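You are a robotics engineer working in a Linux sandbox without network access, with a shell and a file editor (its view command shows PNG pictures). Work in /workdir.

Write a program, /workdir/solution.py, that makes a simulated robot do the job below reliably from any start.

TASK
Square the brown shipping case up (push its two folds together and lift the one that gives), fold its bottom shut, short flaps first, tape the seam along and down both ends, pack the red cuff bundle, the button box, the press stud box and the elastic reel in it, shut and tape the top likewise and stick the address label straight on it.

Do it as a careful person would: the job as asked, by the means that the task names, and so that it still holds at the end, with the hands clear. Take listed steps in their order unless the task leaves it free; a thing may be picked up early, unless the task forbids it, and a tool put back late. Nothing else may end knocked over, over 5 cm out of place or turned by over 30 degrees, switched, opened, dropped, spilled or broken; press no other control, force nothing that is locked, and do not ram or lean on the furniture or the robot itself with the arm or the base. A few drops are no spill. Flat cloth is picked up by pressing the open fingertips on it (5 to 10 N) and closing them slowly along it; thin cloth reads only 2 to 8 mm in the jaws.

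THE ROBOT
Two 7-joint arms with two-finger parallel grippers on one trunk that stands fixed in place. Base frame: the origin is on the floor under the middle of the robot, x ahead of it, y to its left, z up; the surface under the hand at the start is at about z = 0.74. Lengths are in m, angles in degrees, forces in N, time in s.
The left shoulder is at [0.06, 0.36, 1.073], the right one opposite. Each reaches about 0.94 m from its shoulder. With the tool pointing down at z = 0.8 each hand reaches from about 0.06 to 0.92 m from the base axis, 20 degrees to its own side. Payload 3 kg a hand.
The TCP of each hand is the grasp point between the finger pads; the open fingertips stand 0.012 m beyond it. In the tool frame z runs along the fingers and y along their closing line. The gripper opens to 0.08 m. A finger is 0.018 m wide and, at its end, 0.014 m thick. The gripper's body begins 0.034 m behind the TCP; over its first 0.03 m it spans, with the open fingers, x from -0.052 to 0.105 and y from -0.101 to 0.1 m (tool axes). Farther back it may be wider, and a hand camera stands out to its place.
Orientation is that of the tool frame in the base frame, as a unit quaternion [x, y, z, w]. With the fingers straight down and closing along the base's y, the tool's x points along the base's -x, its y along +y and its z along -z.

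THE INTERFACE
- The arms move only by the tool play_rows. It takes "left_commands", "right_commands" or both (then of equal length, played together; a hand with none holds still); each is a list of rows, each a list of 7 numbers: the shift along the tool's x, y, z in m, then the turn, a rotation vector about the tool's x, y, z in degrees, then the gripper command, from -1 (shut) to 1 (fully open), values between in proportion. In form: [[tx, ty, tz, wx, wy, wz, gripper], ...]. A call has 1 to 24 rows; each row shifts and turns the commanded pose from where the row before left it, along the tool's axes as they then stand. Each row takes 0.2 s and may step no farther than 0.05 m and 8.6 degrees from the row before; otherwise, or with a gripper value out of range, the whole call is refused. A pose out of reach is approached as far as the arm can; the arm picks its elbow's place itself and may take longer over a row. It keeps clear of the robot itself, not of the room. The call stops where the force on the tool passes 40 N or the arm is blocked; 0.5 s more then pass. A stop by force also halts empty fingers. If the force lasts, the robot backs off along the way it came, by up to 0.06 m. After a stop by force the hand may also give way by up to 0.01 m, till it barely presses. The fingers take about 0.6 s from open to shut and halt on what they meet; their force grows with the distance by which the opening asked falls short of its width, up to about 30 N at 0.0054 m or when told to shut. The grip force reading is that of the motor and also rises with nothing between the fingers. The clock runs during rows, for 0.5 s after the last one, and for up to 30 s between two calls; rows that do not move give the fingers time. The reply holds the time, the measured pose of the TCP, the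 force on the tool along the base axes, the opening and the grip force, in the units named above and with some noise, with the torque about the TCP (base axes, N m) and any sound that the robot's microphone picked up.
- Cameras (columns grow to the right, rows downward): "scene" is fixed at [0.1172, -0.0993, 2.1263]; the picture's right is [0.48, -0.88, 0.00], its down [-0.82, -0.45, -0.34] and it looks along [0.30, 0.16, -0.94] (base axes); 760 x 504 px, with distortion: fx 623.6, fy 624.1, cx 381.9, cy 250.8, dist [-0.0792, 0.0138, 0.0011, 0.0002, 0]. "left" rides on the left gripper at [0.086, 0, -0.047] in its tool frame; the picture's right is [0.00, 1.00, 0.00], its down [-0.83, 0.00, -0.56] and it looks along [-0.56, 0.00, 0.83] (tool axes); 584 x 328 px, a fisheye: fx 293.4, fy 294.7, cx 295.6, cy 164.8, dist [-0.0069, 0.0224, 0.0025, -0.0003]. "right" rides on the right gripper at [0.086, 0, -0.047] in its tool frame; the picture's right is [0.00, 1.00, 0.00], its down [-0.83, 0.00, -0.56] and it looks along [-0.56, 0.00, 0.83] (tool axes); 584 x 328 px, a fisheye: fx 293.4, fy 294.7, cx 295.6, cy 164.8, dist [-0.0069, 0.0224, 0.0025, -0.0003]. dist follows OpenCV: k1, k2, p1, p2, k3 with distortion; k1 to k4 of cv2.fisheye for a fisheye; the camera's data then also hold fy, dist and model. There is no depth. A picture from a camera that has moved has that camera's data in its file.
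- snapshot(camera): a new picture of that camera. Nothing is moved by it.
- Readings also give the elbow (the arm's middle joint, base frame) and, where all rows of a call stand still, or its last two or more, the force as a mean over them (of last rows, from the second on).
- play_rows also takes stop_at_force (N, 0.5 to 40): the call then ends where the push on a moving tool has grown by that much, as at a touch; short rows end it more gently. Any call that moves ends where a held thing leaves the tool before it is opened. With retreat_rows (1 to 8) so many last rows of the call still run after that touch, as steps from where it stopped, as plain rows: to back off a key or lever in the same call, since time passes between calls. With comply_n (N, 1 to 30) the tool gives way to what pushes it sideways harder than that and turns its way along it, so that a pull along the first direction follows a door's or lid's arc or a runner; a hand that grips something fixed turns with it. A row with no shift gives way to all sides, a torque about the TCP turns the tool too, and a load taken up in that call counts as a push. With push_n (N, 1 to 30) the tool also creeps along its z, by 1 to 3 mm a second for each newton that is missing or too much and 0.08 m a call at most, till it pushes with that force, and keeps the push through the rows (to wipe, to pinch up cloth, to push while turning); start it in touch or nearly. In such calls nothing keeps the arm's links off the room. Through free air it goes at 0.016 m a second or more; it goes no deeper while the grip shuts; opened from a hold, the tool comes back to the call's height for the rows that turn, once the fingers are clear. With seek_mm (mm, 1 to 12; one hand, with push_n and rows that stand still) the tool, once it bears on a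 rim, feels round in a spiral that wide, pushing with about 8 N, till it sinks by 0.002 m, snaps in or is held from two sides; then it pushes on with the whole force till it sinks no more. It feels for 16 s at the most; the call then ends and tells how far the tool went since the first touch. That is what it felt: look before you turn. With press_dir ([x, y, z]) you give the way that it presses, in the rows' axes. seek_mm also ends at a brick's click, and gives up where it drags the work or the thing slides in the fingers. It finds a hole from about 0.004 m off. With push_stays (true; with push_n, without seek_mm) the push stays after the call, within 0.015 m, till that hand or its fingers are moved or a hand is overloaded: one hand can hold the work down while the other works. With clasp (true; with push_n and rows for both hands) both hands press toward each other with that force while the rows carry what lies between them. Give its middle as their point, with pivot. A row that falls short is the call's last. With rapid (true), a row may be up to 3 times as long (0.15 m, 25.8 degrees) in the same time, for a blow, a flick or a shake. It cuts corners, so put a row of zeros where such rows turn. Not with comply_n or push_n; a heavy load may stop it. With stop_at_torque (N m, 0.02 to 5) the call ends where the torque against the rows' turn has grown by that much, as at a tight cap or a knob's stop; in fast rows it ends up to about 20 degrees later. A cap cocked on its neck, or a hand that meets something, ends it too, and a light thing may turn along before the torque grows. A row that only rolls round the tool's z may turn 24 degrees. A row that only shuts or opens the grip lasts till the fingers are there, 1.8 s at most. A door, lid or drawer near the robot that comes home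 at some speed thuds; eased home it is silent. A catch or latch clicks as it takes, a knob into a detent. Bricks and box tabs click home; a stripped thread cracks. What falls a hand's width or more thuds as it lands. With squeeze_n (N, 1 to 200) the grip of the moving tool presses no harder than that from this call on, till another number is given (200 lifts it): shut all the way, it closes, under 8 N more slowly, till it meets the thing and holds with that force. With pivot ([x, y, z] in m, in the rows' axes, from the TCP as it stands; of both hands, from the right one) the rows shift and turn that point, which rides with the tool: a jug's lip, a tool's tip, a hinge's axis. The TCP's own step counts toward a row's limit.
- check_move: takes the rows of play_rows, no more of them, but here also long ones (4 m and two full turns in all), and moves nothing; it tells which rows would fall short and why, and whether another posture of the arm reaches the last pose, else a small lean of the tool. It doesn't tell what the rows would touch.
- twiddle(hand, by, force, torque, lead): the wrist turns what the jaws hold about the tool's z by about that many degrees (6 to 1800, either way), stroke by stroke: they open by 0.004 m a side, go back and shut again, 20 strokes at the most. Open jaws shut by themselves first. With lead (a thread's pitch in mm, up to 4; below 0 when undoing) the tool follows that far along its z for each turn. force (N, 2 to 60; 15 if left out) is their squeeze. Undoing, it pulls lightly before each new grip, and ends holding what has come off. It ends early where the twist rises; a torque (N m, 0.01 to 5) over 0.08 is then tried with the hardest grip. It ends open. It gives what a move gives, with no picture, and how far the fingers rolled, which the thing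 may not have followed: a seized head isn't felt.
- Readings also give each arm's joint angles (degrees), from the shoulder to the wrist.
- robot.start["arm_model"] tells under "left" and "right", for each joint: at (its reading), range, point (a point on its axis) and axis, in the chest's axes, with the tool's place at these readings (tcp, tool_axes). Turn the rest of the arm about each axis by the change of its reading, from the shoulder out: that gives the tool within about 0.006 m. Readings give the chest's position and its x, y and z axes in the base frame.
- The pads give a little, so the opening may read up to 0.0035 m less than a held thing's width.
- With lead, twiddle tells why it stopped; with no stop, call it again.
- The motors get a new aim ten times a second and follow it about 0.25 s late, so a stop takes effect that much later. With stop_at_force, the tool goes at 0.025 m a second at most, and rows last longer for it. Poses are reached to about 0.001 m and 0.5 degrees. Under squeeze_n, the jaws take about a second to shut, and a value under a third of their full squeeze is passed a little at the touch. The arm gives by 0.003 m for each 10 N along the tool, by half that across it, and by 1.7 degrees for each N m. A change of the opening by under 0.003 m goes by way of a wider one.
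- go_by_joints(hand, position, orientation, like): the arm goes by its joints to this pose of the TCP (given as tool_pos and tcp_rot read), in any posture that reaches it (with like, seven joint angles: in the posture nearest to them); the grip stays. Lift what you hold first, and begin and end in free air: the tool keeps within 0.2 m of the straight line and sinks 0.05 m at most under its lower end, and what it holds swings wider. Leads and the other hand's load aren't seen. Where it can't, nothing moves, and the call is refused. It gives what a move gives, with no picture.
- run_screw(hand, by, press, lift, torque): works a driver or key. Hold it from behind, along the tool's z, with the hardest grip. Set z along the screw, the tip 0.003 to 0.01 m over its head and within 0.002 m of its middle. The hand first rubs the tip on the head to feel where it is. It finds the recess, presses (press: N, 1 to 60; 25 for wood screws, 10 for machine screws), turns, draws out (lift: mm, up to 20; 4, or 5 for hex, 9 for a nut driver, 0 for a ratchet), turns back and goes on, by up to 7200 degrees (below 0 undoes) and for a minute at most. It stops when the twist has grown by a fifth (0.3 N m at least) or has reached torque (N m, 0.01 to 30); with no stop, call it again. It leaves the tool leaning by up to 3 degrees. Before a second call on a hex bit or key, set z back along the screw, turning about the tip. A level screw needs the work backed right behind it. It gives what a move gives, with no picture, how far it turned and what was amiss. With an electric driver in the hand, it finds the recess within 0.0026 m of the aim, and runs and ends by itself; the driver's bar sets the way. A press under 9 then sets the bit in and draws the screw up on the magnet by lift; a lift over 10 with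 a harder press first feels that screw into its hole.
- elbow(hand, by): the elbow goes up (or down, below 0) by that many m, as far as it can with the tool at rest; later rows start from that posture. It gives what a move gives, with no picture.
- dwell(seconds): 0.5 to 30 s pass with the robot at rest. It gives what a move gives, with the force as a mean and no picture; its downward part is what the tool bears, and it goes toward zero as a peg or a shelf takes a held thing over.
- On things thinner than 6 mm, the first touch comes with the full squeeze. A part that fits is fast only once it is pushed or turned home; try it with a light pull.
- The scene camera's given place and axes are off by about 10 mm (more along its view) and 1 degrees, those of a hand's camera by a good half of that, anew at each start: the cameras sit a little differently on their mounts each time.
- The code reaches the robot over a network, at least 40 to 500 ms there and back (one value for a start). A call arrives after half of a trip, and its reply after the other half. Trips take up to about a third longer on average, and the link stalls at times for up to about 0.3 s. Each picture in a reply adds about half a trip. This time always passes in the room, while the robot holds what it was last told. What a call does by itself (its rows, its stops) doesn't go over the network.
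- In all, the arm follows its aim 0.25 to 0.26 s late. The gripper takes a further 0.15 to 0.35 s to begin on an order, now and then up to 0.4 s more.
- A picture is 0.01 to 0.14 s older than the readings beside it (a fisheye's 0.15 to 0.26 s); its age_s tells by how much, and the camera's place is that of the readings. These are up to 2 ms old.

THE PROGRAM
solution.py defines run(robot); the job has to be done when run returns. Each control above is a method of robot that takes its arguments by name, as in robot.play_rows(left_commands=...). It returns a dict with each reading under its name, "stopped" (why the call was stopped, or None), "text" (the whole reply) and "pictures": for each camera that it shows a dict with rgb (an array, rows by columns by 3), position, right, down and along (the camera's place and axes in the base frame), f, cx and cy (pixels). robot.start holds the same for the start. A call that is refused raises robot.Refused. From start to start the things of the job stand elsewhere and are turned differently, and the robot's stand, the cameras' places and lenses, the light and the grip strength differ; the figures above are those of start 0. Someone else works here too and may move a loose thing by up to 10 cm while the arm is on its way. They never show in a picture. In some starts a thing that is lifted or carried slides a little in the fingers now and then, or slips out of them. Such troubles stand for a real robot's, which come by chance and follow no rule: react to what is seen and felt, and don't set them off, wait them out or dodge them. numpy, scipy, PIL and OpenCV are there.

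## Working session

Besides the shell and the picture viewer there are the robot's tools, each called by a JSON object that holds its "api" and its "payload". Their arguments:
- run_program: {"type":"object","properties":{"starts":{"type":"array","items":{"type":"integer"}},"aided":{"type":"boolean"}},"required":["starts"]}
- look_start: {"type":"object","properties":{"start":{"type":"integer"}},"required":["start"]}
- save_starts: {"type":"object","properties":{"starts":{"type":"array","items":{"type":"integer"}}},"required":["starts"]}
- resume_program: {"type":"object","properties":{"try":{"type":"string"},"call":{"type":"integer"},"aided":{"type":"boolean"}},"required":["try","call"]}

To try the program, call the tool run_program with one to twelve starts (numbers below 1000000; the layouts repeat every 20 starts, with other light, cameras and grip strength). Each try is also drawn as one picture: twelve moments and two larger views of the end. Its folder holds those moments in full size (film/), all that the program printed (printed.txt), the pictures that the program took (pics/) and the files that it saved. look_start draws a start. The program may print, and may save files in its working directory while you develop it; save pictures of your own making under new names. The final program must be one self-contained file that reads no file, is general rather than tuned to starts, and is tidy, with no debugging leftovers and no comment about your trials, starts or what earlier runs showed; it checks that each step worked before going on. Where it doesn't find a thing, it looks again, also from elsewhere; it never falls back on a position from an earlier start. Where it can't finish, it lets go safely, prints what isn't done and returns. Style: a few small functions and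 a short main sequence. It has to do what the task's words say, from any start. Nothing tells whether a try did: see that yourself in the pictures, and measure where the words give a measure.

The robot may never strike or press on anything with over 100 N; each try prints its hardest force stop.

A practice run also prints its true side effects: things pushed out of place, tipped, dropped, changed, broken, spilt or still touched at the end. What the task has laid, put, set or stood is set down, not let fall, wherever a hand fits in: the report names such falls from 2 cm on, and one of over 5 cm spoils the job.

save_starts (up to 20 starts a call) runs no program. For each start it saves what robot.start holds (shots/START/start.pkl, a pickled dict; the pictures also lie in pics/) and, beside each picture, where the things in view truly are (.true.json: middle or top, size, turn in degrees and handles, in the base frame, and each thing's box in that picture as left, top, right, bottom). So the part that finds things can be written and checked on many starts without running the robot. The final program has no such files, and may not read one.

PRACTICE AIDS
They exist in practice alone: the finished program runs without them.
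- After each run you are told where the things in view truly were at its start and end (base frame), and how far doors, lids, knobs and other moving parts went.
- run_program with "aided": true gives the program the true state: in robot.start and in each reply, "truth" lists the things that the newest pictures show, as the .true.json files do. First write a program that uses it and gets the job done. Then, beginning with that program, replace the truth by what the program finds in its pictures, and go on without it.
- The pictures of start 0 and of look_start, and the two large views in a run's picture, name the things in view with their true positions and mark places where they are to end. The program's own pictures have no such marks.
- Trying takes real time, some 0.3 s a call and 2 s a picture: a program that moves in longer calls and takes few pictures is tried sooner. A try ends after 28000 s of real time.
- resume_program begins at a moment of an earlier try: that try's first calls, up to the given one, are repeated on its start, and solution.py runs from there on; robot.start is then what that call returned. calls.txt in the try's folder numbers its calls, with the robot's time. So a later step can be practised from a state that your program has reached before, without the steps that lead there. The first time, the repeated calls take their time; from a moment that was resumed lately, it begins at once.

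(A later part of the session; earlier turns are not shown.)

```bash
cd /workdir && cat src/b_see.py
```

```text
# ---------------------------------------------------------------- seeing

CAMERA = shift(.086, 0, -.047) @ turn(Y, -34) @ turn(UP, 90)


class View:
    """A picture of a hand camera; its colours are log ratios to those of the table."""

    def __init__(self, picture, hand, gap):
        self.hand, self.gap, self.rgb = hand, gap, picture['rgb']
        self.pose = np.eye(4)
        self.pose[:3] = np.c_[picture['right'], picture['down'], picture['along'], picture['position']]
        self.focal, self.centre = vec(picture['f'], picture['fy']), vec(picture['cx'], picture['cy'])
        self.lens = [*picture['dist'][::-1], 1]
        logs = np.log(cv2.GaussianBlur(self.rgb.astype(np.float32), (0, 0), .7) + 3)
        self.colour = logs @ np.float32([[1, 0, 0], [-1, -1, 1], [0, 1, 0]])

    def correct(self, mount, table):
        self.pose, self.colour = self.pose @ mount, self.colour - table
        return self

    def pixels(self, rays):
        r = np.hypot(rays[..., :1], rays[..., 1:2]) + 1e-9
        t = np.minimum(np.arctan2(r, rays[..., 2:]), 1.4)
        return rays[..., :2] * t * np.polyval(self.lens, t * t) / r * self.focal + self.centre

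    def sample(self, image, points, outside=0):
        """The image's values where a grid of points in the room is seen."""
        pixels = np.float32(self.pixels(put(inv(self.pose), points)))
        return cv2.remap(image, pixels, None, cv2.INTER_LINEAR, borderValue=(outside,) * 3)

    def weight(self, tint):
        """How much each pixel has the tint, from -1 to 1; 0 where the hand's own fingers are."""
        fingers = [np.vstack([brick((-.011, .011), (-.002, .018), (.014,)), brick((-.011, .011), (-.002, .036), (-.034,))])
                   * (1, side, 1) + (0, side * self.gap / 2, 0) for side in (1, -1)]
        hidden = draw([self.pixels(put(inv(CAMERA), finger)) for finger in fingers], self.rgb.shape[:2])
        return np.float32(np.clip(tint(*np.moveaxis(self.colour, -1, 0)), -1, 1) * (hidden == 0))


def plane(height, cell, xs=(.15, 1.15), ys=(-.8, .8)):
    x, y = np.mgrid[xs[0]:xs[1]:cell, ys[0]:ys[1]:cell]
    return np.dstack([x, y, np.full_like(x, TABLE + height)])


def table_colour(views):
    found = np.vstack([v.sample(v.colour, plane(0, .01, (.55, .72), (-.6, .6)), 99).reshape(-1, 3) for v in views])
    found = found[found[:, 2] < 6]
    colour = np.median(found, 0)
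    for _ in range(10):
        colour = found[np.hypot(*(found - colour)[:, :2].T) < .035].mean(0)
    return colour


def landmarks(view, table):
    """Rays to the picture's features, whether they lie on bare table, and their descriptors."""
    grid = plane(0, .0012)
    grey = cv2.createCLAHE(3, (4, 4)).apply(cv2.cvtColor(view.rgb, cv2.COLOR_RGB2GRAY))
    seen = view.sample(cv2.erode(np.full_like(grey, 255), np.ones((9, 9)), borderValue=0), grid)
    keys, descriptors = cv2.SIFT_create(2000, contrastThreshold=.015).detectAndCompute(view.sample(grey, grid), seen)
    points = grid[0, 0] + .0012 * np.array([[k.pt[1] - .25, k.pt[0] - .25, 0] for k in keys])
    strange = cv2.dilate(np.hypot(*(cv2.blur(view.colour, (3, 3)) - table).T[:2]).T, np.ones((9, 9)))
    rays = put(inv(view.pose), points)
    return np.c_[rays / np.linalg.norm(rays, axis=1)[:, None], view.sample(strange, points[None])[0] < .07], descriptors


def calibrate(views, tables):
    """Each camera's true place on its mount: rays to one feature must meet, on bare table at its height."""
    marks = [landmarks(v, tables[v.hand]) for v in views]
    pairs = np.array([[i, j, *marks[i][0][m.queryIdx], *marks[j][0][m.trainIdx]]
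                      for i in range(len(views)) for j in range(i)
                      for m, n in cv2.BFMatcher().knnMatch(marks[i][1], marks[j][1], k=2) if m.distance < .8 * n.distance])

    def mounts(x):
        return {hand: shift(m[:3]) @ turn(m[3:], 1) for hand, m in zip(HANDS, x.reshape(2, 6))}

    def meet(x, pairs):
        mount = mounts(x)
        A, B = np.array([v.pose @ mount[v.hand] for v in views])[pairs[:, :2].T.astype(int)]
        a, b = np.einsum('nij,nj->ni', A[:, :3, :3], pairs[:, 2:5]), np.einsum('nij,nj->ni', B[:, :3, :3], pairs[:, 6:9])
        n, base = np.cross(a, b), B[:, :3, 3] - A[:, :3, 3]
        sine = np.linalg.norm(n, axis=1) + 1e-9
        return (base * n).sum(1) / sine, A[:, 2, 3] + a[:, 2] * (np.cross(base, b) * n).sum(1) / sine ** 2 - TABLE, sine

    x, spread = np.zeros(12), np.tile([.006] * 3 + [.6] * 3, 2)
    for gate in (.02, .006, .003):
        miss, height, sine = meet(x, pairs)
        good = (abs(miss) < gate) & (sine > .15) & (abs(height - .1) < .15)
        kept, bare = pairs[good], (pairs[:, 5] * pairs[:, 9] * (abs(height) < 2 * gate))[good]

        def errors(x):
            miss, height, sine = meet(x, kept)
            return np.r_[miss / gate * 4, height * sine * bare / gate * 3, x / spread]
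        x = least_squares(errors, x, x_scale=spread, loss='soft_l1').x
    return mounts(x)


def brick(xs, ys, zs):
    return np.array([[x, y, z] for x in xs for y in ys for z in zs], float)


def drum(x, y, radius, zs):
    return np.array([[x + radius * cosd(a), y + radius * sind(a), z] for a in range(0, 360, 15) for z in zs])


def card(r, b, _):
    t = 6.5 * r - 5.1 * b
    return np.where((t < -1.1) | (.62 * r + .78 * b > .2), -.1, 2.2 * t - 1.1)


def red(r, b, _):
    return np.minimum(5 * (r - .45), 6 * (b + .15))


def neutral(r, b, _):
    return 10 * (b - .13)


def white(r, b, light):
    return np.minimum(4 * (light + .1), 14 * (b - .14))


class Thing:
    """What a thing looks like: convex solids of one tint, on average the least at least. It is sought at a height
    and at some yaws."""

    def __init__(self, name, tint, solids, height, yaws, least=.1):
        self.name, self.tint, self.solids, self.height, self.yaws, self.least = name, tint, solids, height, yaws, least


ALL_ROUND = range(-90, 90, 5)
FLAT = Thing('shipping case', card, [brick((-.107, .259), (-.125, .125), (0, .009))], .008, range(-150, -20, 3))
GUN = Thing('tape gun', red, [drum(.036, .0095, .035, (.0535,)), brick((-.151, -.026), (-.026, -.0095), (.012, .046))], .05, range(-90, 90, 4))
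LABEL = Thing('address label', white, [brick((-.057, .057), (-.038, .038), (.075,))], .075, range(-80, 80, 4))
TRAY = Thing('tray', neutral, [brick((-.1, .1), (-.135, .135), (0, .016))], .012, ALL_ROUND)
LEAFLET = Thing('leaflet', white, [brick((0, .05), (-.21, .21), (0,))], 0, range(-40, 40, 2))
CUFFS = Thing('red cuff bundle', red, [brick((-.056, .056), (-.025, .025), (.004, .04))], .035, ALL_ROUND)
BUTTONS = Thing('button box', lambda r, b, _: 5 * (b - r - .75), [brick((-.0375, .0375), (-.024, .024), (.004, .04))], .035, ALL_ROUND, -.72)
STUDS = Thing('press stud box', lambda r, b, _: 6 * (-r - b - .02), [brick((-.033, .033), (-.022, .022), (.004, .044))], .04, ALL_ROUND, -.72)
REEL = Thing('elastic reel', white, [drum(0, 0, .0178, (.048,))], .048, [0])


def draw(outlines, shape):
    image = np.zeros(shape, np.uint8)
    for outline in outlines:
        cv2.fillConvexPoly(image, cv2.convexHull(np.int32(np.round(outline * 16))), 255, cv2.LINE_AA, 4)
    return image


def search(views, thing, allowed):
    """The best match for the thing's outline in a map of the table, and how clear that match is (up to 2)."""
    cell, grid = .004, plane(thing.height, .004)
    maps = np.array([v.sample(v.weight(thing.tint), grid, np.nan) for v in views])
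    chart = np.float32(np.nansum(maps, 0) / np.maximum(np.isfinite(maps).sum(0), 1))
    if thing is not REEL:
        chart = cv2.morphologyEx(chart, cv2.MORPH_CLOSE, cv2.getStructuringElement(cv2.MORPH_ELLIPSE, (13, 13)))
    half, mask = int(max(np.hypot(*s.T[:2]).max() for s in thing.solids) / cell) + 6, allowed(grid)
    best = (-9, None)
    for yaw in thing.yaws:
        inside = np.float32(draw([put(turn(UP, yaw), s)[:, 1::-1] / cell + half for s in thing.solids], (2 * half + 1,) * 2))
        ring = cv2.dilate(inside, cv2.getStructuringElement(cv2.MORPH_ELLIPSE, (7, 7))) - inside
        match = np.where(mask, cv2.filter2D(chart, -1, inside / inside.sum() - ring / ring.sum()), -9)
        if match.max() > best[0]:
            best = (match.max(), vec(*grid.reshape(-1, 3)[match.argmax(), :2], yaw))
    return best


def climb(score, x, steps, halvings):
    """Changes one number of x at a time, by ever smaller steps, for as long as the score grows."""
    best, steps = score(x), np.diag(steps)
    for _ in range(halvings):
        for _ in range(10):
            before = best
            for step in (*steps, *-steps):
                trial = score(x + step)
                if trial > best:
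                    best, x = trial, x + step
            if best is before:
                break
        steps = steps / 2
    return x, best


def fit(views, tint, solids, x, steps, slack=.03):
    """Adjusts x until the silhouette of solids(x) covers the tint best; also gives the mean tint in it."""
    corners, windows = np.vstack(solids(x)), []
    middle = (corners.max(0) + corners.min(0)) / 2
    for view in views:
        eye = view.pose[:3, 3]
        axes = Rotation.align_vectors([middle - eye], [UP])[0].as_matrix()
        seen = (corners - eye) @ axes
        span = min(2., ((abs(seen[:, :2]).max(1) + slack) / np.maximum(seen[:, 2], .02)).max())
        across, down = np.meshgrid(*[np.linspace(-span, span, 401)] * 2)
        weight = view.sample(view.weight(tint), eye + np.dstack([across, down, np.ones_like(down)]) @ axes.T)
        windows.append((eye, axes, 200 / span, weight))

    def cover(x):
        total, area, parts = 0, 0, solids(x)
        for eye, axes, scale, weight in windows:
            seen = [(s - eye) @ axes for s in parts]
            image = draw([s[:, :2] / np.maximum(s[:, 2:], .02) * scale + 200 for s in seen], weight.shape)
            total += cv2.sumElems(cv2.multiply(weight, image, dtype=cv2.CV_32F))[0]
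            area += cv2.sumElems(cv2.multiply(abs(weight), image, dtype=cv2.CV_32F))[0]
        return total, total / max(area, 5000)

    x, (_, mean) = climb(cover, x, steps, 6)
    return x, mean


def edge_points(bricks):
    """Points along all edges of the bricks, and for each its edge's direction."""
    corners = np.array(bricks)
    first, last = np.array([(i, i + bit) for bit in (1, 2, 4) for i in range(8) if not i & bit]).T
    along = (corners[:, last] - corners[:, first]).reshape(-1, 1, 3)
    points = corners[:, first].reshape(-1, 1, 3) + np.linspace(.04, .96, 16)[:, None] * along
    return points, np.broadcast_to(along, points.shape)


def in_sight(eye, points, bricks):
    seen = np.ones(points.shape[:-1], bool)
    for corners in bricks:
        sides = corners[[4, 2, 1]] - corners[0]
        margin = .0003 / np.linalg.norm(sides, axis=1)
        start, end = ((p - corners[0]) @ inv(sides) for p in (eye, points))
        crossings = (np.array([margin, 1 - margin])[:, None, None] - start) / (end - start + 1e-12)
        seen &= crossings.min(0).max(-1) > np.minimum(crossings.max(0).min(-1), 1)
    return seen


def fit_edges(views, bricks, x, steps):
    """Adjusts x until the visible edges of bricks(x) lie on the pictures' edges; also gives how well (0 to 1)."""
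    guess, steps = x, np.array(steps)
    for blur in (4, 2, 1):
        (points, along), probes = edge_points(bricks(x)), []
        for view in views:
            seen = in_sight(view.pose[:3, 3], points, bricks(x)) & (view.sample(view.weight(lambda *_: 1), points) > .99)
            ends = [view.pixels(put(inv(view.pose), p[seen])) for p in (points, points + .02 * along)]
            normals = (ends[1] - ends[0])[:, ::-1] * (1, -1)
            image = cv2.GaussianBlur(np.log(view.rgb + np.float32(10)), (0, 0), blur) * blur
            probes += [(view, seen, normals, np.gradient(image, axis=1), np.gradient(image, axis=0))] * bool(seen.any())

        def match(x):
            points, total, length = edge_points(bricks(x))[0], 0, 1e-9
            for view, seen, normals, *slopes in probes:
                weight, at = np.hypot(*normals.T) + 1e-9, points[seen][None]
                across = sum(view.sample(slope, at)[0] * normal[:, None] for slope, normal in zip(slopes, normals.T))
                contrast = np.linalg.norm(across, axis=1) / weight
                total, length = total + weight @ (contrast / (contrast + .1)), length + weight.sum()
            return total / length - 2e-4 * (((x - guess) / steps) ** 2).sum()
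        x, worth = climb(match, x, steps * blur / 4, 3)
    return x, worth


def refit(views, thing, frame):
    """The thing's frame near a guess, and the mean tint in its silhouette there."""
    x, tint = fit(views, thing.tint, lambda x: [put(spot(*x), s) for s in thing.solids], planar(frame), (.004, .004, 4))
    return spot(*x), tint


def locate(views, thing, allowed):
    """The thing's frame on the table, or None where these views don't show it."""
    clear, x = search(views, thing, allowed)
    if thing is LEAFLET:
        return spot(*x) if clear > .35 else None
    return refit(views, thing, spot(*x))[0] if clear > .55 else None


def near(T, radius):
    return lambda grid: np.hypot(*(grid - T[:3, 3]).T[:2]).T < radius


def front_edge(views):
    """How far ahead the table begins."""
    grid = plane(0, .004, ys=(-.5, .5))
    bare = np.array([v.sample(v.weight(lambda r, b, light: np.minimum(.1 - np.hypot(r, b), light + .5)), grid, np.nan) for v in views])
    share = (bare > 0).sum((0, 2)) / np.maximum(np.isfinite(bare).sum((0, 2)), 1)
    return grid[np.argmax(np.convolve(np.minimum(share, .3), [1] * 8 + [-1] * 8, 'same')[:130]), 0, 0]
```

```bash
cd /workdir && ls runs/053_start85 && cat show jo mock t_ends.py && for s in 85 97 87; do echo == $s; grep -v "fit \|edges" runs/053_start$s/log.txt | cut -c1-220 | tail -45; done
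```

```text
calls.txt
cases.pkl
film
film.png
joints.pkl
log.txt
pics
printed.txt
solution.py
states.pkl
trace.txt
#!/bin/bash
# show RUN a b [width]
awk -v a=$2 -v b=$3 '($1+0>=a && $1+0<=b)' /workdir/runs/$1/trace.txt | sed -e 's/<<lambda>:[0-9]*//' -e 's/stopped in row \([0-9]*\) ([a-z]* hand): the force on the tool changed.*/touch@\1/' -e 's/<[a-z_]*:[0-9]* \([lr]\) \[/ \1 [/' -e 's/  */ /g' -e 's/0\././g' | cut -c1-${4:-150}
#!/usr/bin/env python3
import pickle,sys,numpy as np
f=open(f'/workdir/runs/{sys.argv[1]}/joints.pkl','rb'); h=sys.argv[2]; a,b=map(int,sys.argv[3:5]); last=None
while True:
    try: n,name,kw,r=pickle.load(f)
    except EOFError: break
    q=np.round(r[h+'_joint angles']).astype(int)
    if a<=n<=b and (last is None or abs(q-last).max()>2): print(n,name[:5],q,np.round(r[h+'_tool_pos'],2),np.round(r[h+'_elbow'],2),np.round(kw['like']).astype(int) if 'like' in kw and kw['hand']==h else ''); last=q
#!/bin/bash
# ./mock [layout list]  (python expression)
cd /workdir; L=${1:-range(20)}
(python t_mock.py "list($L)[0::2]" > /tmp/a.txt 2>&1 &  python t_mock.py "list($L)[1::2]" > /tmp/b.txt 2>&1; wait); sort -n /tmp/a.txt /tmp/b.txt
import sys,re,glob,json,pickle
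src=''.join(open(f).read() for f in sorted(glob.glob('/workdir/src/*.py')) if 'z_dev' not in f); exec(src)
from PIL import Image,ImageDraw
rows=[]
for d in sorted(glob.glob(f'runs/{sys.argv[1]}_start*')):
    if len(sys.argv)>2 and d[-2:] not in sys.argv[2:]: continue
    tiles=[];case=None
    for l in open(d+'/log.txt'):
        if l.startswith('#'): step=int(l.split()[0][1:]); side=0
        if l.startswith('  case ['): case=spot(*map(float,re.search(r'\[(.*?)\]',l)[1].split()))
        if 'end view' in l:
            tile=np.zeros((110,100,3),np.uint8)
            if l.startswith('  end view'):
                n=int(l.split()[-1]); import pic; J=pic.load(pic.pics(d)[n])
                v=View(J,'right',.05); top=INVERTED if step==3 else UPRIGHT
                z,y=np.mgrid[-.03:.08:.001,-.05:.05:.001]; P=np.dstack([.1135+np.minimum(z,0),y,top-np.maximum(z,0)])
                tile=v.sample(v.rgb,put(case@turn(UP,side),P)); tile=np.uint8(np.clip(tile*(150/np.median(tile[...,0])),0,255))
            im=Image.fromarray(tile).resize((100,110)); ImageDraw.Draw(im).text((0,0),f"{d[-2:]}#{step}{'L' if side==0 else 'F'}"); tiles.append(np.array(im)); side+=180
    if tiles: rows.append(np.hstack(tiles+[np.zeros((110,100,3),np.uint8)]*(4-len(tiles))))
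while len(rows)%3: rows.append(rows[0]*0)
Image.fromarray(np.vstack([np.hstack(rows[i:i+3]) for i in range(0,len(rows),3)])).save('/tmp/m.png')
== 85
    roll [ 0.     6.    -0.05  -0.002] 1.5 ['rip'] call 169
    roll [ 0.     6.    -0.05  -0.002] 2.5 [] call 170
    roll [ 0.     6.    -0.01  -0.002] 5.5 ['rip'] call 171
    roll [ 0.     6.    -0.01   0.004]  [] call 172
    roll [90.     7.    -0.1    0.006]  [] call 173
    roll [90.     7.    -0.04  -0.005]  ['rip', 'rip'] call 178
    roll [90.     7.     0.102 -0.005]  ['rip', 'rip', 'rip', 'rip', 'rip'] call 188
    roll [90.     7.     0.104  0.004]  [] call 189
    roll [180.     82.      0.015   0.007]  [] call 191
    roll [180.     82.      0.054  -0.01 ]  ['rip'] call 201
    roll [180.    82.     0.06  -0.01]  [] call 202
    roll [180.     82.      0.066  -0.01 ]  [] call 203
    roll [180.     50.      0.066  -0.009]  [] call 204
    roll [180.     43.      0.066  -0.01 ]  [] call 205
    roll [180.     42.2     0.066  -0.013]  ['snap'] call 206
    roll [180.     42.      0.05    0.025]  [] call 207
  end view 223
  end view 228
#4 turn the case over (call 229, t 526)
  best of 422: [  0.55   -0.095 -15.   ] 9 cpu 1
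  case [  0.5929  -0.0117 169.25  ] skew 88 flaps 90 90 moved 6 err [-3.2373 -1.378 ] 0.2 |  babof=90.1 fbof=90.2 lbof=89.9 rbof=89.9 baw=90.2 batf=1.6
  case [  0.5497  -0.0939 -15.25  ] skew 89 flaps 90 90 moved 1 err [2.5764 0.7672] -0.2 |  babof=90.1 fbof=90.2 rbof=89.9 lbof=89.9 baw=90.2 ftf=2.2
  case [  0.5539  -0.0954 -15.75  ] skew 89 flaps 0 2 moved 5 err [ 1.5023 -0.0309] -0.8 |  ftf=2.1 baw=90.2 fbof=90.1 babof=90
#5 open the top (call 261, t 594)
  best of 732: [ 0.51  -0.135 60.   ] -5 cpu 5
  best of 27: [ 0.51  -0.115 60.   ] -4 cpu 2
  best of 27: [ 0.52  -0.115 60.   ] 1 cpu 3
  best of 27: [ 0.52  -0.115 60.   ] 1 cpu 2
  best of 16: ('right', 180, 180, 0) 13 cpu 0
  case [ 0.5208 -0.1155 59.75  ] skew 90 flaps 0 2 moved 1 err [ 1.1335 -1.9436] -0.2 |  baw=90.2 babof=89.9
  case [ 0.5206 -0.1157 59.75  ] skew 90 flaps 1 -62 moved 0 err [ 0.4048 -1.0663] -0.2 |  ftf=-70.3 batf=-70.1 rw=89.8 rbof=89.7 lbof=89.7
  case [ 0.5208 -0.115  59.25  ] skew 91 flaps -60 -67 moved 1 err [ 0.2414 -1.3836] -0.8 |  ltf=-62.7 rtf=-62.2 batf=-69.9 ftf=-70.1 lw=89.8 lbof=89.7 rbof=89.7
#6 pack the red cuff bundle (call 298, t 703)
  best of 2: 180 -7 cpu 0
TROUBLE Trying to pack the red cuff bundle: the red cuff bundle is not where I saw it ['pack:1520', 'pick:1491', 'confirm:949'] call 302
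  case [ 0.5206 -0.115  59.375 ] skew 91 flaps -60 -66 moved 0 err [ 0.111 -1.169] -0.6 |  ltf=-62.7 rtf=-62.2 batf=-69.9 ftf=-70.1 lw=89.8 lbof=89.7 rbof=89.7
  best of 2: 180 -8 cpu 0
  REFUSED 335 go_by_joints it found no way there; nothing moved left [ 0.5  -0.01  1.11] [ 49.  26.  -3.  76. -15. 109.  19.] [-5.8, -33.6, 0.0, 145.9, 24.1, 78.0, 62.5]
  REFUSED 337 go_by_joints it found no way there; nothing moved left [ 0.5  -0.01  1.11] [ 49.  26.  -3.  76. -15. 109.  19.] [-1.5, -20.6, -5.4, 130.0, -2.1, 70.5, -5.9]
TROUBLE Trying to pack the red cuff bundle: a pose was out of reach ['pack:1521', 'swing:545', 'go:482', 'move:478'] call 338
  case [ 0.5203 -0.1152 59.5   ] skew 91 flaps -60 -66 moved 0 err [-0.2338 -1.0807] -0.5 | 
  best of 2: 180 -72 cpu 0
TROUBLE Trying to pack the red cuff bundle: stopped in row 6 (left hand): the force on the tool passed its limit at 40 N (the readings are from after the stop); the commanded pose is now the measured one ['pack:1520', 'p
SAID Not done: pack the red cuff bundle, pack the button box, pack the press stud box, pack the elastic reel, fold the top shut, tape the top, stick the address label on  call 372
end 372 843.6 grip 0.0 26.9
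== 97
  case [   0.5748    0.0799 -173.875 ] skew 91 flaps 83 45 moved 3 err [-0.8457 -0.8521] -0.9 |  fbof=44.8 babof=47 rbof=86.9 lbof=86.7 baw=90.4 ftf=1.9
    roll [ 0.     6.    -0.05  -0.002] 0 [] call 163
    roll [ 0.     6.    -0.05  -0.002] 1.5 ['rip'] call 164
    roll [ 0.     6.    -0.05  -0.002] 2.5 [] call 165
    roll [ 0.     6.    -0.01  -0.002] 5.5 ['rip'] call 166
    roll [ 0.     6.    -0.01   0.004]  [] call 167
    roll [90.     7.    -0.1    0.006]  [] call 168
    roll [90.     7.    -0.04  -0.009]  ['rip', 'rip'] call 175
    roll [90.     7.     0.102 -0.009]  ['rip', 'rip', 'rip', 'rip', 'rip'] call 184
    roll [90.     7.     0.104 -0.   ]  [] call 185
    roll [180.     82.      0.015   0.007]  [] call 187
    roll [180.     82.      0.054  -0.011]  ['rip'] call 196
    roll [180.     82.      0.06   -0.011]  [] call 197
    roll [180.     82.      0.066  -0.011]  [] call 198
    roll [180.     50.      0.066  -0.01 ]  [] call 199
    roll [180.     43.      0.066  -0.011]  [] call 200
    roll [180.     42.2     0.066  -0.014]  ['snap'] call 201
    roll [180.     42.      0.05    0.025]  [] call 202
  end view 218
  no end view a pose was out of reach
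#4 turn the case over (call 222, t 485)
  best of 422: [  0.538    0.0591 -15.    ] 11 cpu 1
  case [   0.5785    0.0806 -172.875 ] skew 90 flaps 90 90 moved 4 err [-2.8606  1.3024] 0.1 |  babof=90.2 fbof=90.2 rbof=89.9 lbof=89.9 baw=90.2 ftf=2.6
  case [  0.5362   0.0611 -15.375 ] skew 90 flaps 90 90 moved 3 err [0.3646 1.267 ] -0.4 |  fbof=90.2 babof=90.2 rbof=89.9 lbof=89.9 baw=90.2 ftf=2.8
  case [  0.5341   0.0621 -15.625 ] skew 90 flaps -1 2 moved 2 err [-1.6706  0.6361] 0.4 |  ftf=2 baw=90.2 fbof=90.1 babof=90.1
#5 open the top (call 254, t 549)
  best of 732: [ 0.538  -0.0209 60.    ] 3 cpu 4
  best of 27: [ 0.538  -0.0209 60.    ] 3 cpu 1
  best of 27: [ 0.538  -0.0109 56.25  ] 3 cpu 0
  best of 27: [ 0.538  -0.0109 56.25  ] 3 cpu 0
  best of 16: ('right', 180, 180, 0) 14 cpu 0
  case [ 0.541  -0.0109 55.875 ] skew 90 flaps -1 1 moved 3 err [-0.9912 -1.8797] -0.1 |  baw=90.2 fbof=90.1
  case [ 0.5444 -0.0085 55.875 ] skew 90 flaps -0 -63 moved 4 err [ 1.2203 -0.9095] -0.1 |  batf=-69.5 ftf=-69.6 lw=89.8 lbof=89.8 rbof=89.8
  case [ 0.5439 -0.008  55.25  ] skew 91 flaps -61 -67 moved 1 err [ 0.6602 -0.0745] -0.8 |  ltf=-62.1 rtf=-62.6 ftf=-69.5 batf=-69.4 lw=89.8 lbof=89.7 rbof=89.7
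#6 pack the red cuff bundle (call 291, t 642)
  best of 2: 180 -5 cpu 0
TROUBLE Trying to pack the red cuff bundle: the red cuff bundle is not where I saw it ['pack:1520', 'pick:1491', 'confirm:949'] call 295
  case [ 0.5439 -0.0085 55.375 ] skew 91 flaps -61 -67 moved 1 err [ 0.2486 -0.36  ] -0.6 |  ltf=-62.1 rtf=-62.6 ftf=-69.5 batf=-69.4 lw=89.8 lbof=89.7 rbof=89.7
  best of 2: 180 -7 cpu 0
  REFUSED 328 go_by_joints it found no way there; nothing moved left [0.57 0.05 1.11] [ 44.  25.  -6.  78. -19. 104.   8.] [-17.7, -26.3, -2.9, 138.3, 17.7, 84.8, 46.2]
  REFUSED 330 go_by_joints it found no way there; nothing moved left [0.57 0.05 1.11] [ 44.  25.  -6.  78. -19. 104.   8.] [-3.2, -20.5, -4.0, 130.0, -1.7, 70.6, -6.3]
TROUBLE Trying to pack the red cuff bundle: a pose was out of reach ['pack:1521', 'swing:545', 'go:482', 'move:478'] call 331
TROUBLE Trying to pack the red cuff bundle: a pose was out of reach ['recover:1605', 'let_go:1070', 'by:496', 'go:482', 'move:478'] call 332
SAID Not done: pack the red cuff bundle, pack the button box, pack the press stud box, pack the elastic reel, fold the top shut, tape the top, stick the address label on  call 333
end 333 705.4 grip 40.6 31.2
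== 87
#10 fold the top shut (call 423, t 961)
  case [  0.5304  -0.2148 -33.625 ] skew 90 flaps -62 -63 moved 1 err [ 2.3909 -1.1121] 0.4 |  rtf=-62.3 ltf=-62.2 ftf=-69.3 batf=-68.2 rw=89.8 rbof=89.7 lbof=89.7
  case [  0.5304  -0.2148 -32.875 ] skew 90 flaps 83 -66 moved 0 err [ 1.2649 -1.2662] 1.1 |  ftf=-69.2 batf=-68.2 rtf=82.5 ltf=82.6 baw=90.2 fbof=90 babof=90
#11 tape the top (call 448, t 1071)
  best of 492: [   0.678    -0.2088 -180.    ] -28 cpu 1
  best of 27: [   0.678    -0.2088 -180.    ] -28 cpu 0
  best of 27: [  0.668   -0.1988 176.25  ] -24 cpu 0
  best of 27: [  0.658   -0.1988 176.25  ] -20 cpu 0
  case [  0.5304  -0.2155 -32.375 ] skew 89 flaps 85 44 moved 1 err [ 1.3876 -1.4883] 0.6 |  ftf=41.6 batf=42.3 rtf=86.2 ltf=86.2 baw=90.1 fbof=90 babof=90
  case [  0.6568  -0.2011 175.75  ] skew 91 flaps 84 45 moved 3 err [-0.8637  1.5026] -0.2 |  ftf=41.2 batf=42 ltf=86.1 rtf=86.2 baw=90.1 fbof=90
    roll [ 0.     6.    -0.05  -0.002] 0 [] call 492
    roll [ 0.     6.    -0.05  -0.002] 1.5 ['rip'] call 493
    roll [ 0.     6.    -0.05  -0.002] 2.5 [] call 494
    roll [ 0.     6.    -0.01  -0.002] 5.5 ['rip'] call 495
    roll [ 0.     6.    -0.01   0.004]  [] call 496
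    roll [90.     7.    -0.1    0.006]  [] call 497
    roll [90.     7.    -0.04  -0.006]  ['rip', 'rip'] call 503
    roll [90.     7.     0.102 -0.006]  ['rip', 'rip', 'rip', 'rip', 'rip'] call 514
    roll [90.     7.     0.104  0.003]  [] call 515
    roll [180.     82.      0.015   0.007]  [] call 517
    roll [180.     82.      0.054  -0.006]  ['rip', 'snap', 'rip'] call 524
    roll [180.     50.      0.054  -0.005]  ['rip'] call 525
    roll [180.     43.      0.054  -0.006]  [] call 526
    roll [180.     42.2     0.054  -0.009]  ['snap'] call 527
    roll [180.     42.      0.05    0.025]  [] call 528
  end view 544
  end view 549
#12 stick the address label on (call 550, t 1272)
  best of 552: [ 0.518  -0.1706 15.    ] 5 cpu 4
  best of 18: [ 0.538  -0.1506 15.    ] 9 cpu 0
  case [  0.657   -0.1991 176.875 ] skew 89 flaps 90 90 moved 2 err [-0.5299  0.5344] 0.9 |  ftf=90.2 batf=90.2 rtf=89.9 ltf=89.9 baw=90.1 fbof=90
  case [ 0.5395 -0.1527 15.125 ] skew 92 flaps 90 90 moved 3 err [ 0.0424 -1.7595] 0.1 |  ftf=90.2 batf=90.2 rtf=89.9 ltf=89.9 baw=90.1 fbof=90 babof=90
  REFUSED 582 go_by_joints it found no way there; nothing moved right [ 0.51 -0.12  1.11] [ -23.  -22.   39.  136. -120.   -9.   42.] [-14.6, 6.9, 16.3, 117.4, -17.6, 22.1, -67.7]
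  REFUSED 584 go_by_joints it found no way there; nothing moved right [ 0.51 -0.12  1.11] [ -23.  -22.   39.  136. -120.   -9.   42.] [-2.9, -20.8, -4.4, 130.4, -1.7, 70.0, -6.4]
TROUBLE Trying to stick the address label on: a pose was out of reach ['label:1551', 'go:482', 'move:478'] call 587
  case [ 0.5396 -0.1526 15.125 ] skew 92 flaps 90 90 moved 0 err [ 0.1353 -1.6551] 0.1 |  batf=90.2 ftf=90.2 ltf=89.9 rtf=89.9 baw=90.1 babof=90 fbof=90
  REFUSED 596 go_by_joints it found no way there; nothing moved right [ 0.51 -0.12  1.11] [ -23.  -22.   39.  136. -120.   -9.   42.] [-2.9, -20.6, -4.4, 130.0, -1.6, 70.5, -6.5]
  REFUSED 598 go_by_joints it found no way there; nothing moved right [ 0.51 -0.12  1.11] [ -23.  -22.   39.  136. -120.   -9.   42.] [-2.9, -20.6, -4.4, 130.0, -1.6, 70.5, -6.5]
TROUBLE Trying to stick the address label on: a pose was out of reach ['label:1551', 'go:482', 'move:478'] call 601
  case [ 0.5393 -0.1528 15.125 ] skew 93 flaps 90 90 moved 0 err [-0.1713 -1.8313] 0.1 |  batf=90.2 ftf=90.2 ltf=89.9 rtf=89.9 baw=90.1 babof=90 fbof=90
  REFUSED 610 go_by_joints it found no way there; nothing moved right [ 0.51 -0.12  1.11] [ -22.  -22.   39.  137. -120.   -9.   42.] [-2.9, -20.6, -4.3, 130.1, -1.7, 70.5, -6.4]
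  REFUSED 612 go_by_joints it found no way there; nothing moved right [ 0.51 -0.12  1.11] [ -22.  -22.   39.  137. -120.   -9.   42.] [-2.9, -20.6, -4.3, 130.1, -1.7, 70.5, -6.5]
TROUBLE Trying to stick the address label on: a pose was out of reach ['label:1551', 'go:482', 'move:478'] call 615
SAID Not done: stick the address label on  call 618
end 618 1402.3 grip 0.1 37.1
```

```bash
cd /workdir && cat dev/kin.py | head -60; grep -h REFUSED runs/05*_start*/log.txt runs/04[4-9]*_start*/log.txt | cut -c1-200 | sed 's/go_by_joints it found no way there; nothing moved//' | sort -u -k3 | head -70; cat t_mock.py
```

```text
class Arm:
    def __init__(s, model, chest):
        s.q0 = np.radians(model['at']); s.lim = np.radians(model['range'])
        s.pt = np.array(model['point']) + chest; s.ax = np.array([unit(a) for a in model['axis']])
        s.p0 = np.array(model['tcp']) + chest; s.R0 = Rot.from_matrix(np.array(model['tool_axes']).T).as_matrix()
    def fk(s, q):
        R, t = np.eye(3), np.zeros(3); pts, axs = [], []
        Rs = Rot.from_rotvec(s.ax * (q - s.q0)[:, None]).as_matrix()
        for i in range(7):
            pts.append(R @ s.pt[i] + t); axs.append(R @ s.ax[i])
            t = t + R @ (s.pt[i] - Rs[i] @ s.pt[i]); R = R @ Rs[i]
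        return R @ s.p0 + t, R @ s.R0, np.array(pts), np.array(axs)
    def ik(s, p, R, q, it=60, pull=0.0):
        q = np.array(q, float); mid = s.lim.mean(1); half = (s.lim[:, 1] - s.lim[:, 0]) / 2
        for k in range(it):
            pk, Rk, pts, axs = s.fk(q)
            e = np.r_[p - pk, 0.3 * Rot.from_matrix(R @ Rk.T).as_rotvec()]
            if np.linalg.norm(e) < 2e-4 and (k > 3 or not pull): break
            J = np.vstack([np.cross(axs, pk - pts).T, 0.3 * axs.T])
            Ji = J.T @ np.linalg.inv(J @ J.T + 1e-4 * np.eye(6))
            dq = Ji @ e
            if pull and k < it - 10: dq += (np.eye(7) - Ji @ J) @ (-pull * ((q - mid) / half) ** 5)
            q = np.clip(q + dq / max(1, np.abs(dq).max() / 0.3), s.lim[:, 0], s.lim[:, 1])
        return q, np.linalg.norm(e)
    def margin(s, q): return np.degrees(np.minimum(q - s.lim[:, 0], s.lim[:, 1] - q).min())
  REFUSED 71  left [ 0.41 -0.05  1.15] [ 47.  -5.   3. 112.   0.  73.  34.] [-4.4, -20.4, -3.0, 130.0, -1.2, 70.6, -6.9]
  REFUSED 68  left [ 0.41 -0.05  1.15] [ 47.  -5.   3. 112.   0.  73.  34.] [16.8, -3.8, -11.4, 127.2, 61.6, 77.0, -121.4]
  REFUSED 72  left [ 0.46 -0.04  1.15] [ 15.   1.  31. 106.  -1.  74.  31.] [-3.9, -20.5, -3.3, 130.0, -1.5, 70.6, -6.5]
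  REFUSED 69  left [ 0.46 -0.04  1.15] [ 15.   1.  31. 106.  -1.  74.  31.] [4.3, 4.2, -0.2, 117.2, 61.0, 79.3, -120.1]
  REFUSED 337  left [ 0.5  -0.01  1.11] [ 49.  26.  -3.  76. -15. 109.  19.] [-1.5, -20.6, -5.4, 130.0, -2.1, 70.5, -5.9]
  REFUSED 335  left [ 0.5  -0.01  1.11] [ 49.  26.  -3.  76. -15. 109.  19.] [-5.8, -33.6, 0.0, 145.9, 24.1, 78.0, 62.5]
  REFUSED 96  left [ 0.5  -0.16  1.15] [53. 23. -4. 75.  2. 82. 34.] [-3.4, -20.5, -3.9, 130.0, -1.5, 70.6, -6.6]
  REFUSED 60  left [ 0.5  -0.16  1.15] [53. 23. -4. 75.  2. 82. 34.] [-3.6, -20.5, -3.6, 130.0, -1.4, 70.5, -6.3]
  REFUSED 57  left [ 0.5  -0.16  1.15] [53. 23. -4. 75.  2. 82. 34.] [8.5, 23.8, 13.7, 92.7, 60.5, 66.1, -106.9]
  REFUSED 87  left [ 0.5  -0.16  1.15] [53. 23. -4. 75.  2. 82. 34.] [8.6, 23.8, 13.6, 92.8, 60.7, 66.0, -106.9]
  REFUSED 477  left [ 0.52 -0.13  1.11] [ 84.  20. -48.  97.  42.  65.  97.] [-3.1, -20.5, -4.1, 130.0, -1.6, 70.6, -6.5]
  REFUSED 475  left [ 0.52 -0.13  1.11] [ 84.  20. -48.  97.  42.  65.  97.] [-64.2, 20.4, 78.6, 114.1, -25.1, 38.8, -174.7]
  REFUSED 100  left [ 0.54 -0.11  1.15] [40. 20.  6. 79. -2. 81.  1.] [-2.8, -20.6, -4.5, 130.1, -1.4, 70.2, -6.7]
  REFUSED 97  left [ 0.54 -0.11  1.15] [40. 20.  6. 79. -2. 81.  1.] [28.2, 23.5, 4.8, 81.0, 15.9, 79.6, -105.2]
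  REFUSED 358  left [ 0.58 -0.06  1.11] [   9.    9.   31.  111.   -6.   36. -180.] [-77.3, -61.9, 63.8, 132.1, 77.3, 85.9, 95.4]
  REFUSED 69  left [0.41 0.04 1.15] [ 40. -15.   2. 123.   1.  72.  27.] [-17.7, -3.2, 11.6, 125.5, 56.9, 86.4, -125.8]
  REFUSED 72  left [0.41 0.04 1.15] [ 40. -15.   2. 123.   1.  72.  27.] [-2.9, -20.6, -4.3, 130.2, -1.6, 70.3, -6.5]
  REFUSED 68  left [0.42 0.1  1.15] [ 30. -20.   5. 128.   2.  72.  19.] [-1.6, -0.3, -11.1, 121.5, 52.8, 91.3, -127.9]
  REFUSED 71  left [0.42 0.1  1.15] [ 30. -20.   5. 128.   2.  72.  19.] [-3.8, -20.6, -3.6, 130.0, -1.3, 70.4, -6.6]
  REFUSED 214  left [0.5  0.42 1.14] [ -3. -21.  -5. 130.  -2.  70.  -6.] [-22.2, 39.1, 60.5, 87.6, 4.6, 55.2, -72.3]
  REFUSED 71  left [0.51 0.11 1.15] [ 25.  -8.   4. 116.   1.  72. -62.] [11.3, -2.8, -16.9, 125.4, 55.7, 85.2, -125.3]
  REFUSED 86  left [0.52 0.08 1.15] [ 26.  -5.   6. 112.   0.  73. -14.] [-2.4, -20.6, -4.8, 130.1, -1.6, 70.3, -6.3]
  REFUSED 74  left [0.52 0.1  1.15] [  2.  -6.  27. 112.   3.  73. -17.] [-2.8, -20.6, -4.4, 130.1, -1.6, 70.3, -6.7]
  REFUSED 71  left [0.55 0.03 1.15] [ 15.   5.  20. 100.  -2.  75. -54.] [4.9, 2.4, -0.2, 119.4, 61.4, 78.4, -120.3]
  REFUSED 66  left [0.55 0.17 1.15] [ 21.  -7.  -0. 115.  -0.  72. -84.] [-1.1, 0.3, -11.4, 120.9, 53.1, 91.4, -128.0]
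  REFUSED 59  left [0.56 0.13 1.15] [ 20.  -2.   5. 109.   0.  73. -65.] [-5.7, 5.1, -1.5, 116.2, 55.9, 87.6, -125.4]
  REFUSED 328  left [0.57 0.05 1.11] [ 44.  25.  -6.  78. -19. 104.   8.] [-17.7, -26.3, -2.9, 138.3, 17.7, 84.8, 46.2]
  REFUSED 330  left [0.57 0.05 1.11] [ 44.  25.  -6.  78. -19. 104.   8.] [-3.2, -20.5, -4.0, 130.0, -1.7, 70.6, -6.3]
  REFUSED 54  left [0.58 0.03 1.15] [ 37.   9.  -4.  95.   1.  76. -73.] [7.8, 2.5, -3.3, 119.2, 61.6, 78.8, -120.4]
  REFUSED 67  left [0.59 0.03 1.15] [ 29.  11.   3.  93.  -1.  77. -73.] [8.3, 4.4, -3.9, 117.1, 61.7, 79.2, -120.3]
  REFUSED 57  left [0.65 0.03 1.15] [  29.   23.    1.   75.   -0.   82. -121.] [128.7, 78.6, -118.3, 158.0, 119.4, 87.0, -88.9]
  REFUSED 77  left [0.68 0.08 1.15] [  17.   23.    9.   75.   -3.   82. -124.] [-2.4, -20.7, -4.7, 130.2, -1.9, 70.3, -6.2]
  REFUSED 74  left [0.68 0.08 1.15] [  17.   23.    9.   75.   -3.   82. -124.] [-2.4, -20.7, -4.7, 130.2, -1.9, 70.4, -6.2]
  REFUSED 610  right [ 0.51 -0.12  1.11] [ -22.  -22.   39.  137. -120.   -9.   42.] [-2.9, -20.6, -4.3, 130.1, -1.7, 70.5, -6.4]
  REFUSED 612  right [ 0.51 -0.12  1.11] [ -22.  -22.   39.  137. -120.   -9.   42.] [-2.9, -20.6, -4.3, 130.1, -1.7, 70.5, -6.5]
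  REFUSED 582  right [ 0.51 -0.12  1.11] [ -23.  -22.   39.  136. -120.   -9.   42.] [-14.6, 6.9, 16.3, 117.4, -17.6, 22.1, -67.7]
  REFUSED 596  right [ 0.51 -0.12  1.11] [ -23.  -22.   39.  136. -120.   -9.   42.] [-2.9, -20.6, -4.4, 130.0, -1.6, 70.5, -6.5]
  REFUSED 584  right [ 0.51 -0.12  1.11] [ -23.  -22.   39.  136. -120.   -9.   42.] [-2.9, -20.8, -4.4, 130.4, -1.7, 70.0, -6.4]
  REFUSED 104  right [ 0.52 -0.04  1.15] [-55.  -1.  89. 106.   1.  74.   5.] [-3.0, -20.6, -4.3, 130.1, -1.6, 70.5, -6.4]
  REFUSED 101  right [ 0.52 -0.04  1.15] [-55.  -1.  89. 106.   1.  74.   5.] [8.9, 23.2, 12.3, 83.2, 20.3, 79.0, -103.7]
"""kinematic mock: checks python errors + planner on saved layouts"""
import sys,os,pickle,glob
src=''.join(open(f).read() for f in sorted(glob.glob('/workdir/src/*.py')) if 'z_dev' not in f)
exec(src); np.set_printoptions(precision=3,suppress=True,linewidth=170)
LAY=pickle.load(open('/workdir/layouts.pkl','rb')); out=[]
def log(*a): pass
WHY=2
class Fake:
    class Refused(Exception): pass
    def __init__(s):
        s.T={h:parked(h) for h in HANDS}; s.t=0; s.n=0; s.start=s.rep()
    def rep(s,stopped=None):
        e=elbow_room({h:[s.T[h]] for h in HANDS})
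        if e<-.03:
            f=sys._getframe(); N=[]
            while f: N.append(f.f_code.co_name); f=f.f_back
            out.append(f'ARMS{e*1000:.0f}:'+N[-2][:6])
        d=dict(text='heard: rip, snap',stopped=stopped,t=s.t); s.n+=1
        for h in HANDS: d.update({h+'_tool_pos':s.T[h][:3,3],h+'_tcp_rot':Rotation.from_matrix(s.T[h][:3,:3]).as_quat(),h+'_force':[0,0,0],h+'_finger_gap':.044 if h=='left' else .022 if STEP[0]=='tape' else .003})
        return d
    def play_rows(s,**k):
        for h in HANDS:
            R=k.get(h+'_commands',[]); assert len(R)<=24
            for r in R:
                assert np.linalg.norm(r[:3])<=.05 and np.linalg.norm(r[3:6])<=8.6,r
                s.T[h]=s.T[h]@shift(r[:3])@turn(vec(*r[3:6]),1)
                watch(s)
                if not len(postures(h,s.T[h])): out.append(f'UNREACH {h} '+sys._getframe(2).f_code.co_name+sys._getframe(3).f_code.co_name)
            if R: n=len(R)
        s.t+=.2*n+.8; return s.rep()
    def dwell(s,seconds): s.t+=seconds; return s.rep()
    def go_by_joints(s,hand,position,orientation,like):
        s.T[hand]=shift(position); s.T[hand][:3,:3]=Rotation.from_quat(orientation).as_matrix(); s.t+=3; watch(s); return s.rep()
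def check(good,what):
    if not good and ('room' in what or 'reach' in what): raise Trouble(what)
Arms.look=lambda s,*h:[]
def fit(views,tint,solids,x,steps,slack=0): return x,1
def fit_edges(views,b,x,steps): return x,1
LASTBEST=[]
def best(o,ob,b=best):
    w,s=b(o,ob); LASTBEST[:]=[w,s,o,ob]
    if not isinstance(w,np.ndarray) and s<3: report()
    return w,s
def best_spot(*a,f=best_spot):
    try: return f(*a)
    finally: report()
def report():
    w,s,o,ob=LASTBEST
    out.append((f'({w[0,3]:.2f},{w[1,3]:.2f},{yaw_of(w):.0f})' if isinstance(w,np.ndarray) else str(w))+f'{s:.0f}')
    if s<WHY and w is not None:
        _,cost,moves,load=next(x for x in o if x[0] is w)
        names=['body']*3+[t.name[-4:] for t,_ in BULK if t in BENCH.place]
        if len(names)!=len(ob): names=['?']*len(ob)
        T=[(600*room([p],load),'load/'+n) for p,n in zip(ob,names)]+[(600*room([p],*balls(m)),f'h{i}/'+n) for p,n in zip(ob,names) for i,m in enumerate(moves)]
        T+=[(600*elbow_room(m),f'elbow{i}') for i,m in enumerate(moves)]+[(ease(h,[raised(h,y[0]),*y])[0],f'ease{i}{h[0]}') for i,m in enumerate(moves) for h,y in m.items()]
        out.append('<'+' '.join(f'{n}:{v:.0f}' for v,n in sorted(T)[:3] if v<8)+'>')
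def swing(self,ways,f=Arms.swing):
    for h,w in ways.items():
        m=ease(h,[raised(h,w[0]),*w])[0]
        if m<4: out.append(f'[{h[0]}{m:.0f} {sys._getframe(1).f_code.co_name}]')
    f(self,ways)
Arms.swing=swing
NEAR={}
def watch(s):
    step=STEP[0]; held={'tape':('right',[GUN]),'pack':('left',[TRAY,*ITEMS]),'label':('right',[LABEL])}.get(step,('',[]))
    for h in HANDS:
        c,r=balls({h:[s.T[h]]})
        for n,p in OBS:
            if h==held[0] and n in held[1]: continue
            key=(h[0],getattr(n,'name',n)[-4:]); d=room([p],c,r)
            if n=='table' : d=room([p],c[2:],r[2:])
            if d<NEAR.get(key,(.004,))[0]:
                f=sys._getframe(); N=[]
                while f: N.append(f'{f.f_code.co_name[:7]}:{f.f_lineno}') if f.f_code.co_name not in ('watch','play_rows','move','go','by','go_by_joints') else 0; f=f.f_back
                NEAR[key]=(d,N[0])
STEP=[0]
for k in eval(sys.argv[1]):
    F,e=LAY[k]; r=Fake(); BENCH=b=Bench(Arms(r)); b.edge=e; b.place={t:F[t.name] for t in b.sought}; out.clear()
    OBS=[(t,ConvexHull(put(b.place[t],s)).equations) for t,s in BULK]+[('body',ConvexHull(s).equations) for s in BODY]+[('table',ConvexHull(brick((e,1.2),(-.7,.7),(0,TABLE))).equations)]
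    for i,(name,step,*a) in enumerate(STEPS):
        n=len(out); STEP[0]=step.__name__; NEAR.clear()
        try: step(b,*a)
        except Exception as ex: import traceback; out.append(f'CRASH {ex!r} {traceback.extract_tb(ex.__traceback__)[1:][-2:]}'); break
        if step is pack: out[n:]=[o for o in out[n:] if o[0]=='[' or o[0]=='U' or o[0]=='<']; OBS=[o for o in OBS if o[0] is not a[0]]
        out+=[f'NEAR {h} {t} {d*1000:.0f} {w}' for (h,t),(d,w) in NEAR.items()]
        if len(out)>n: out.insert(n,'| '+step.__name__[:4])
    print(k,*out,f't {r.t:.0f} calls {r.n}',flush=True)
```

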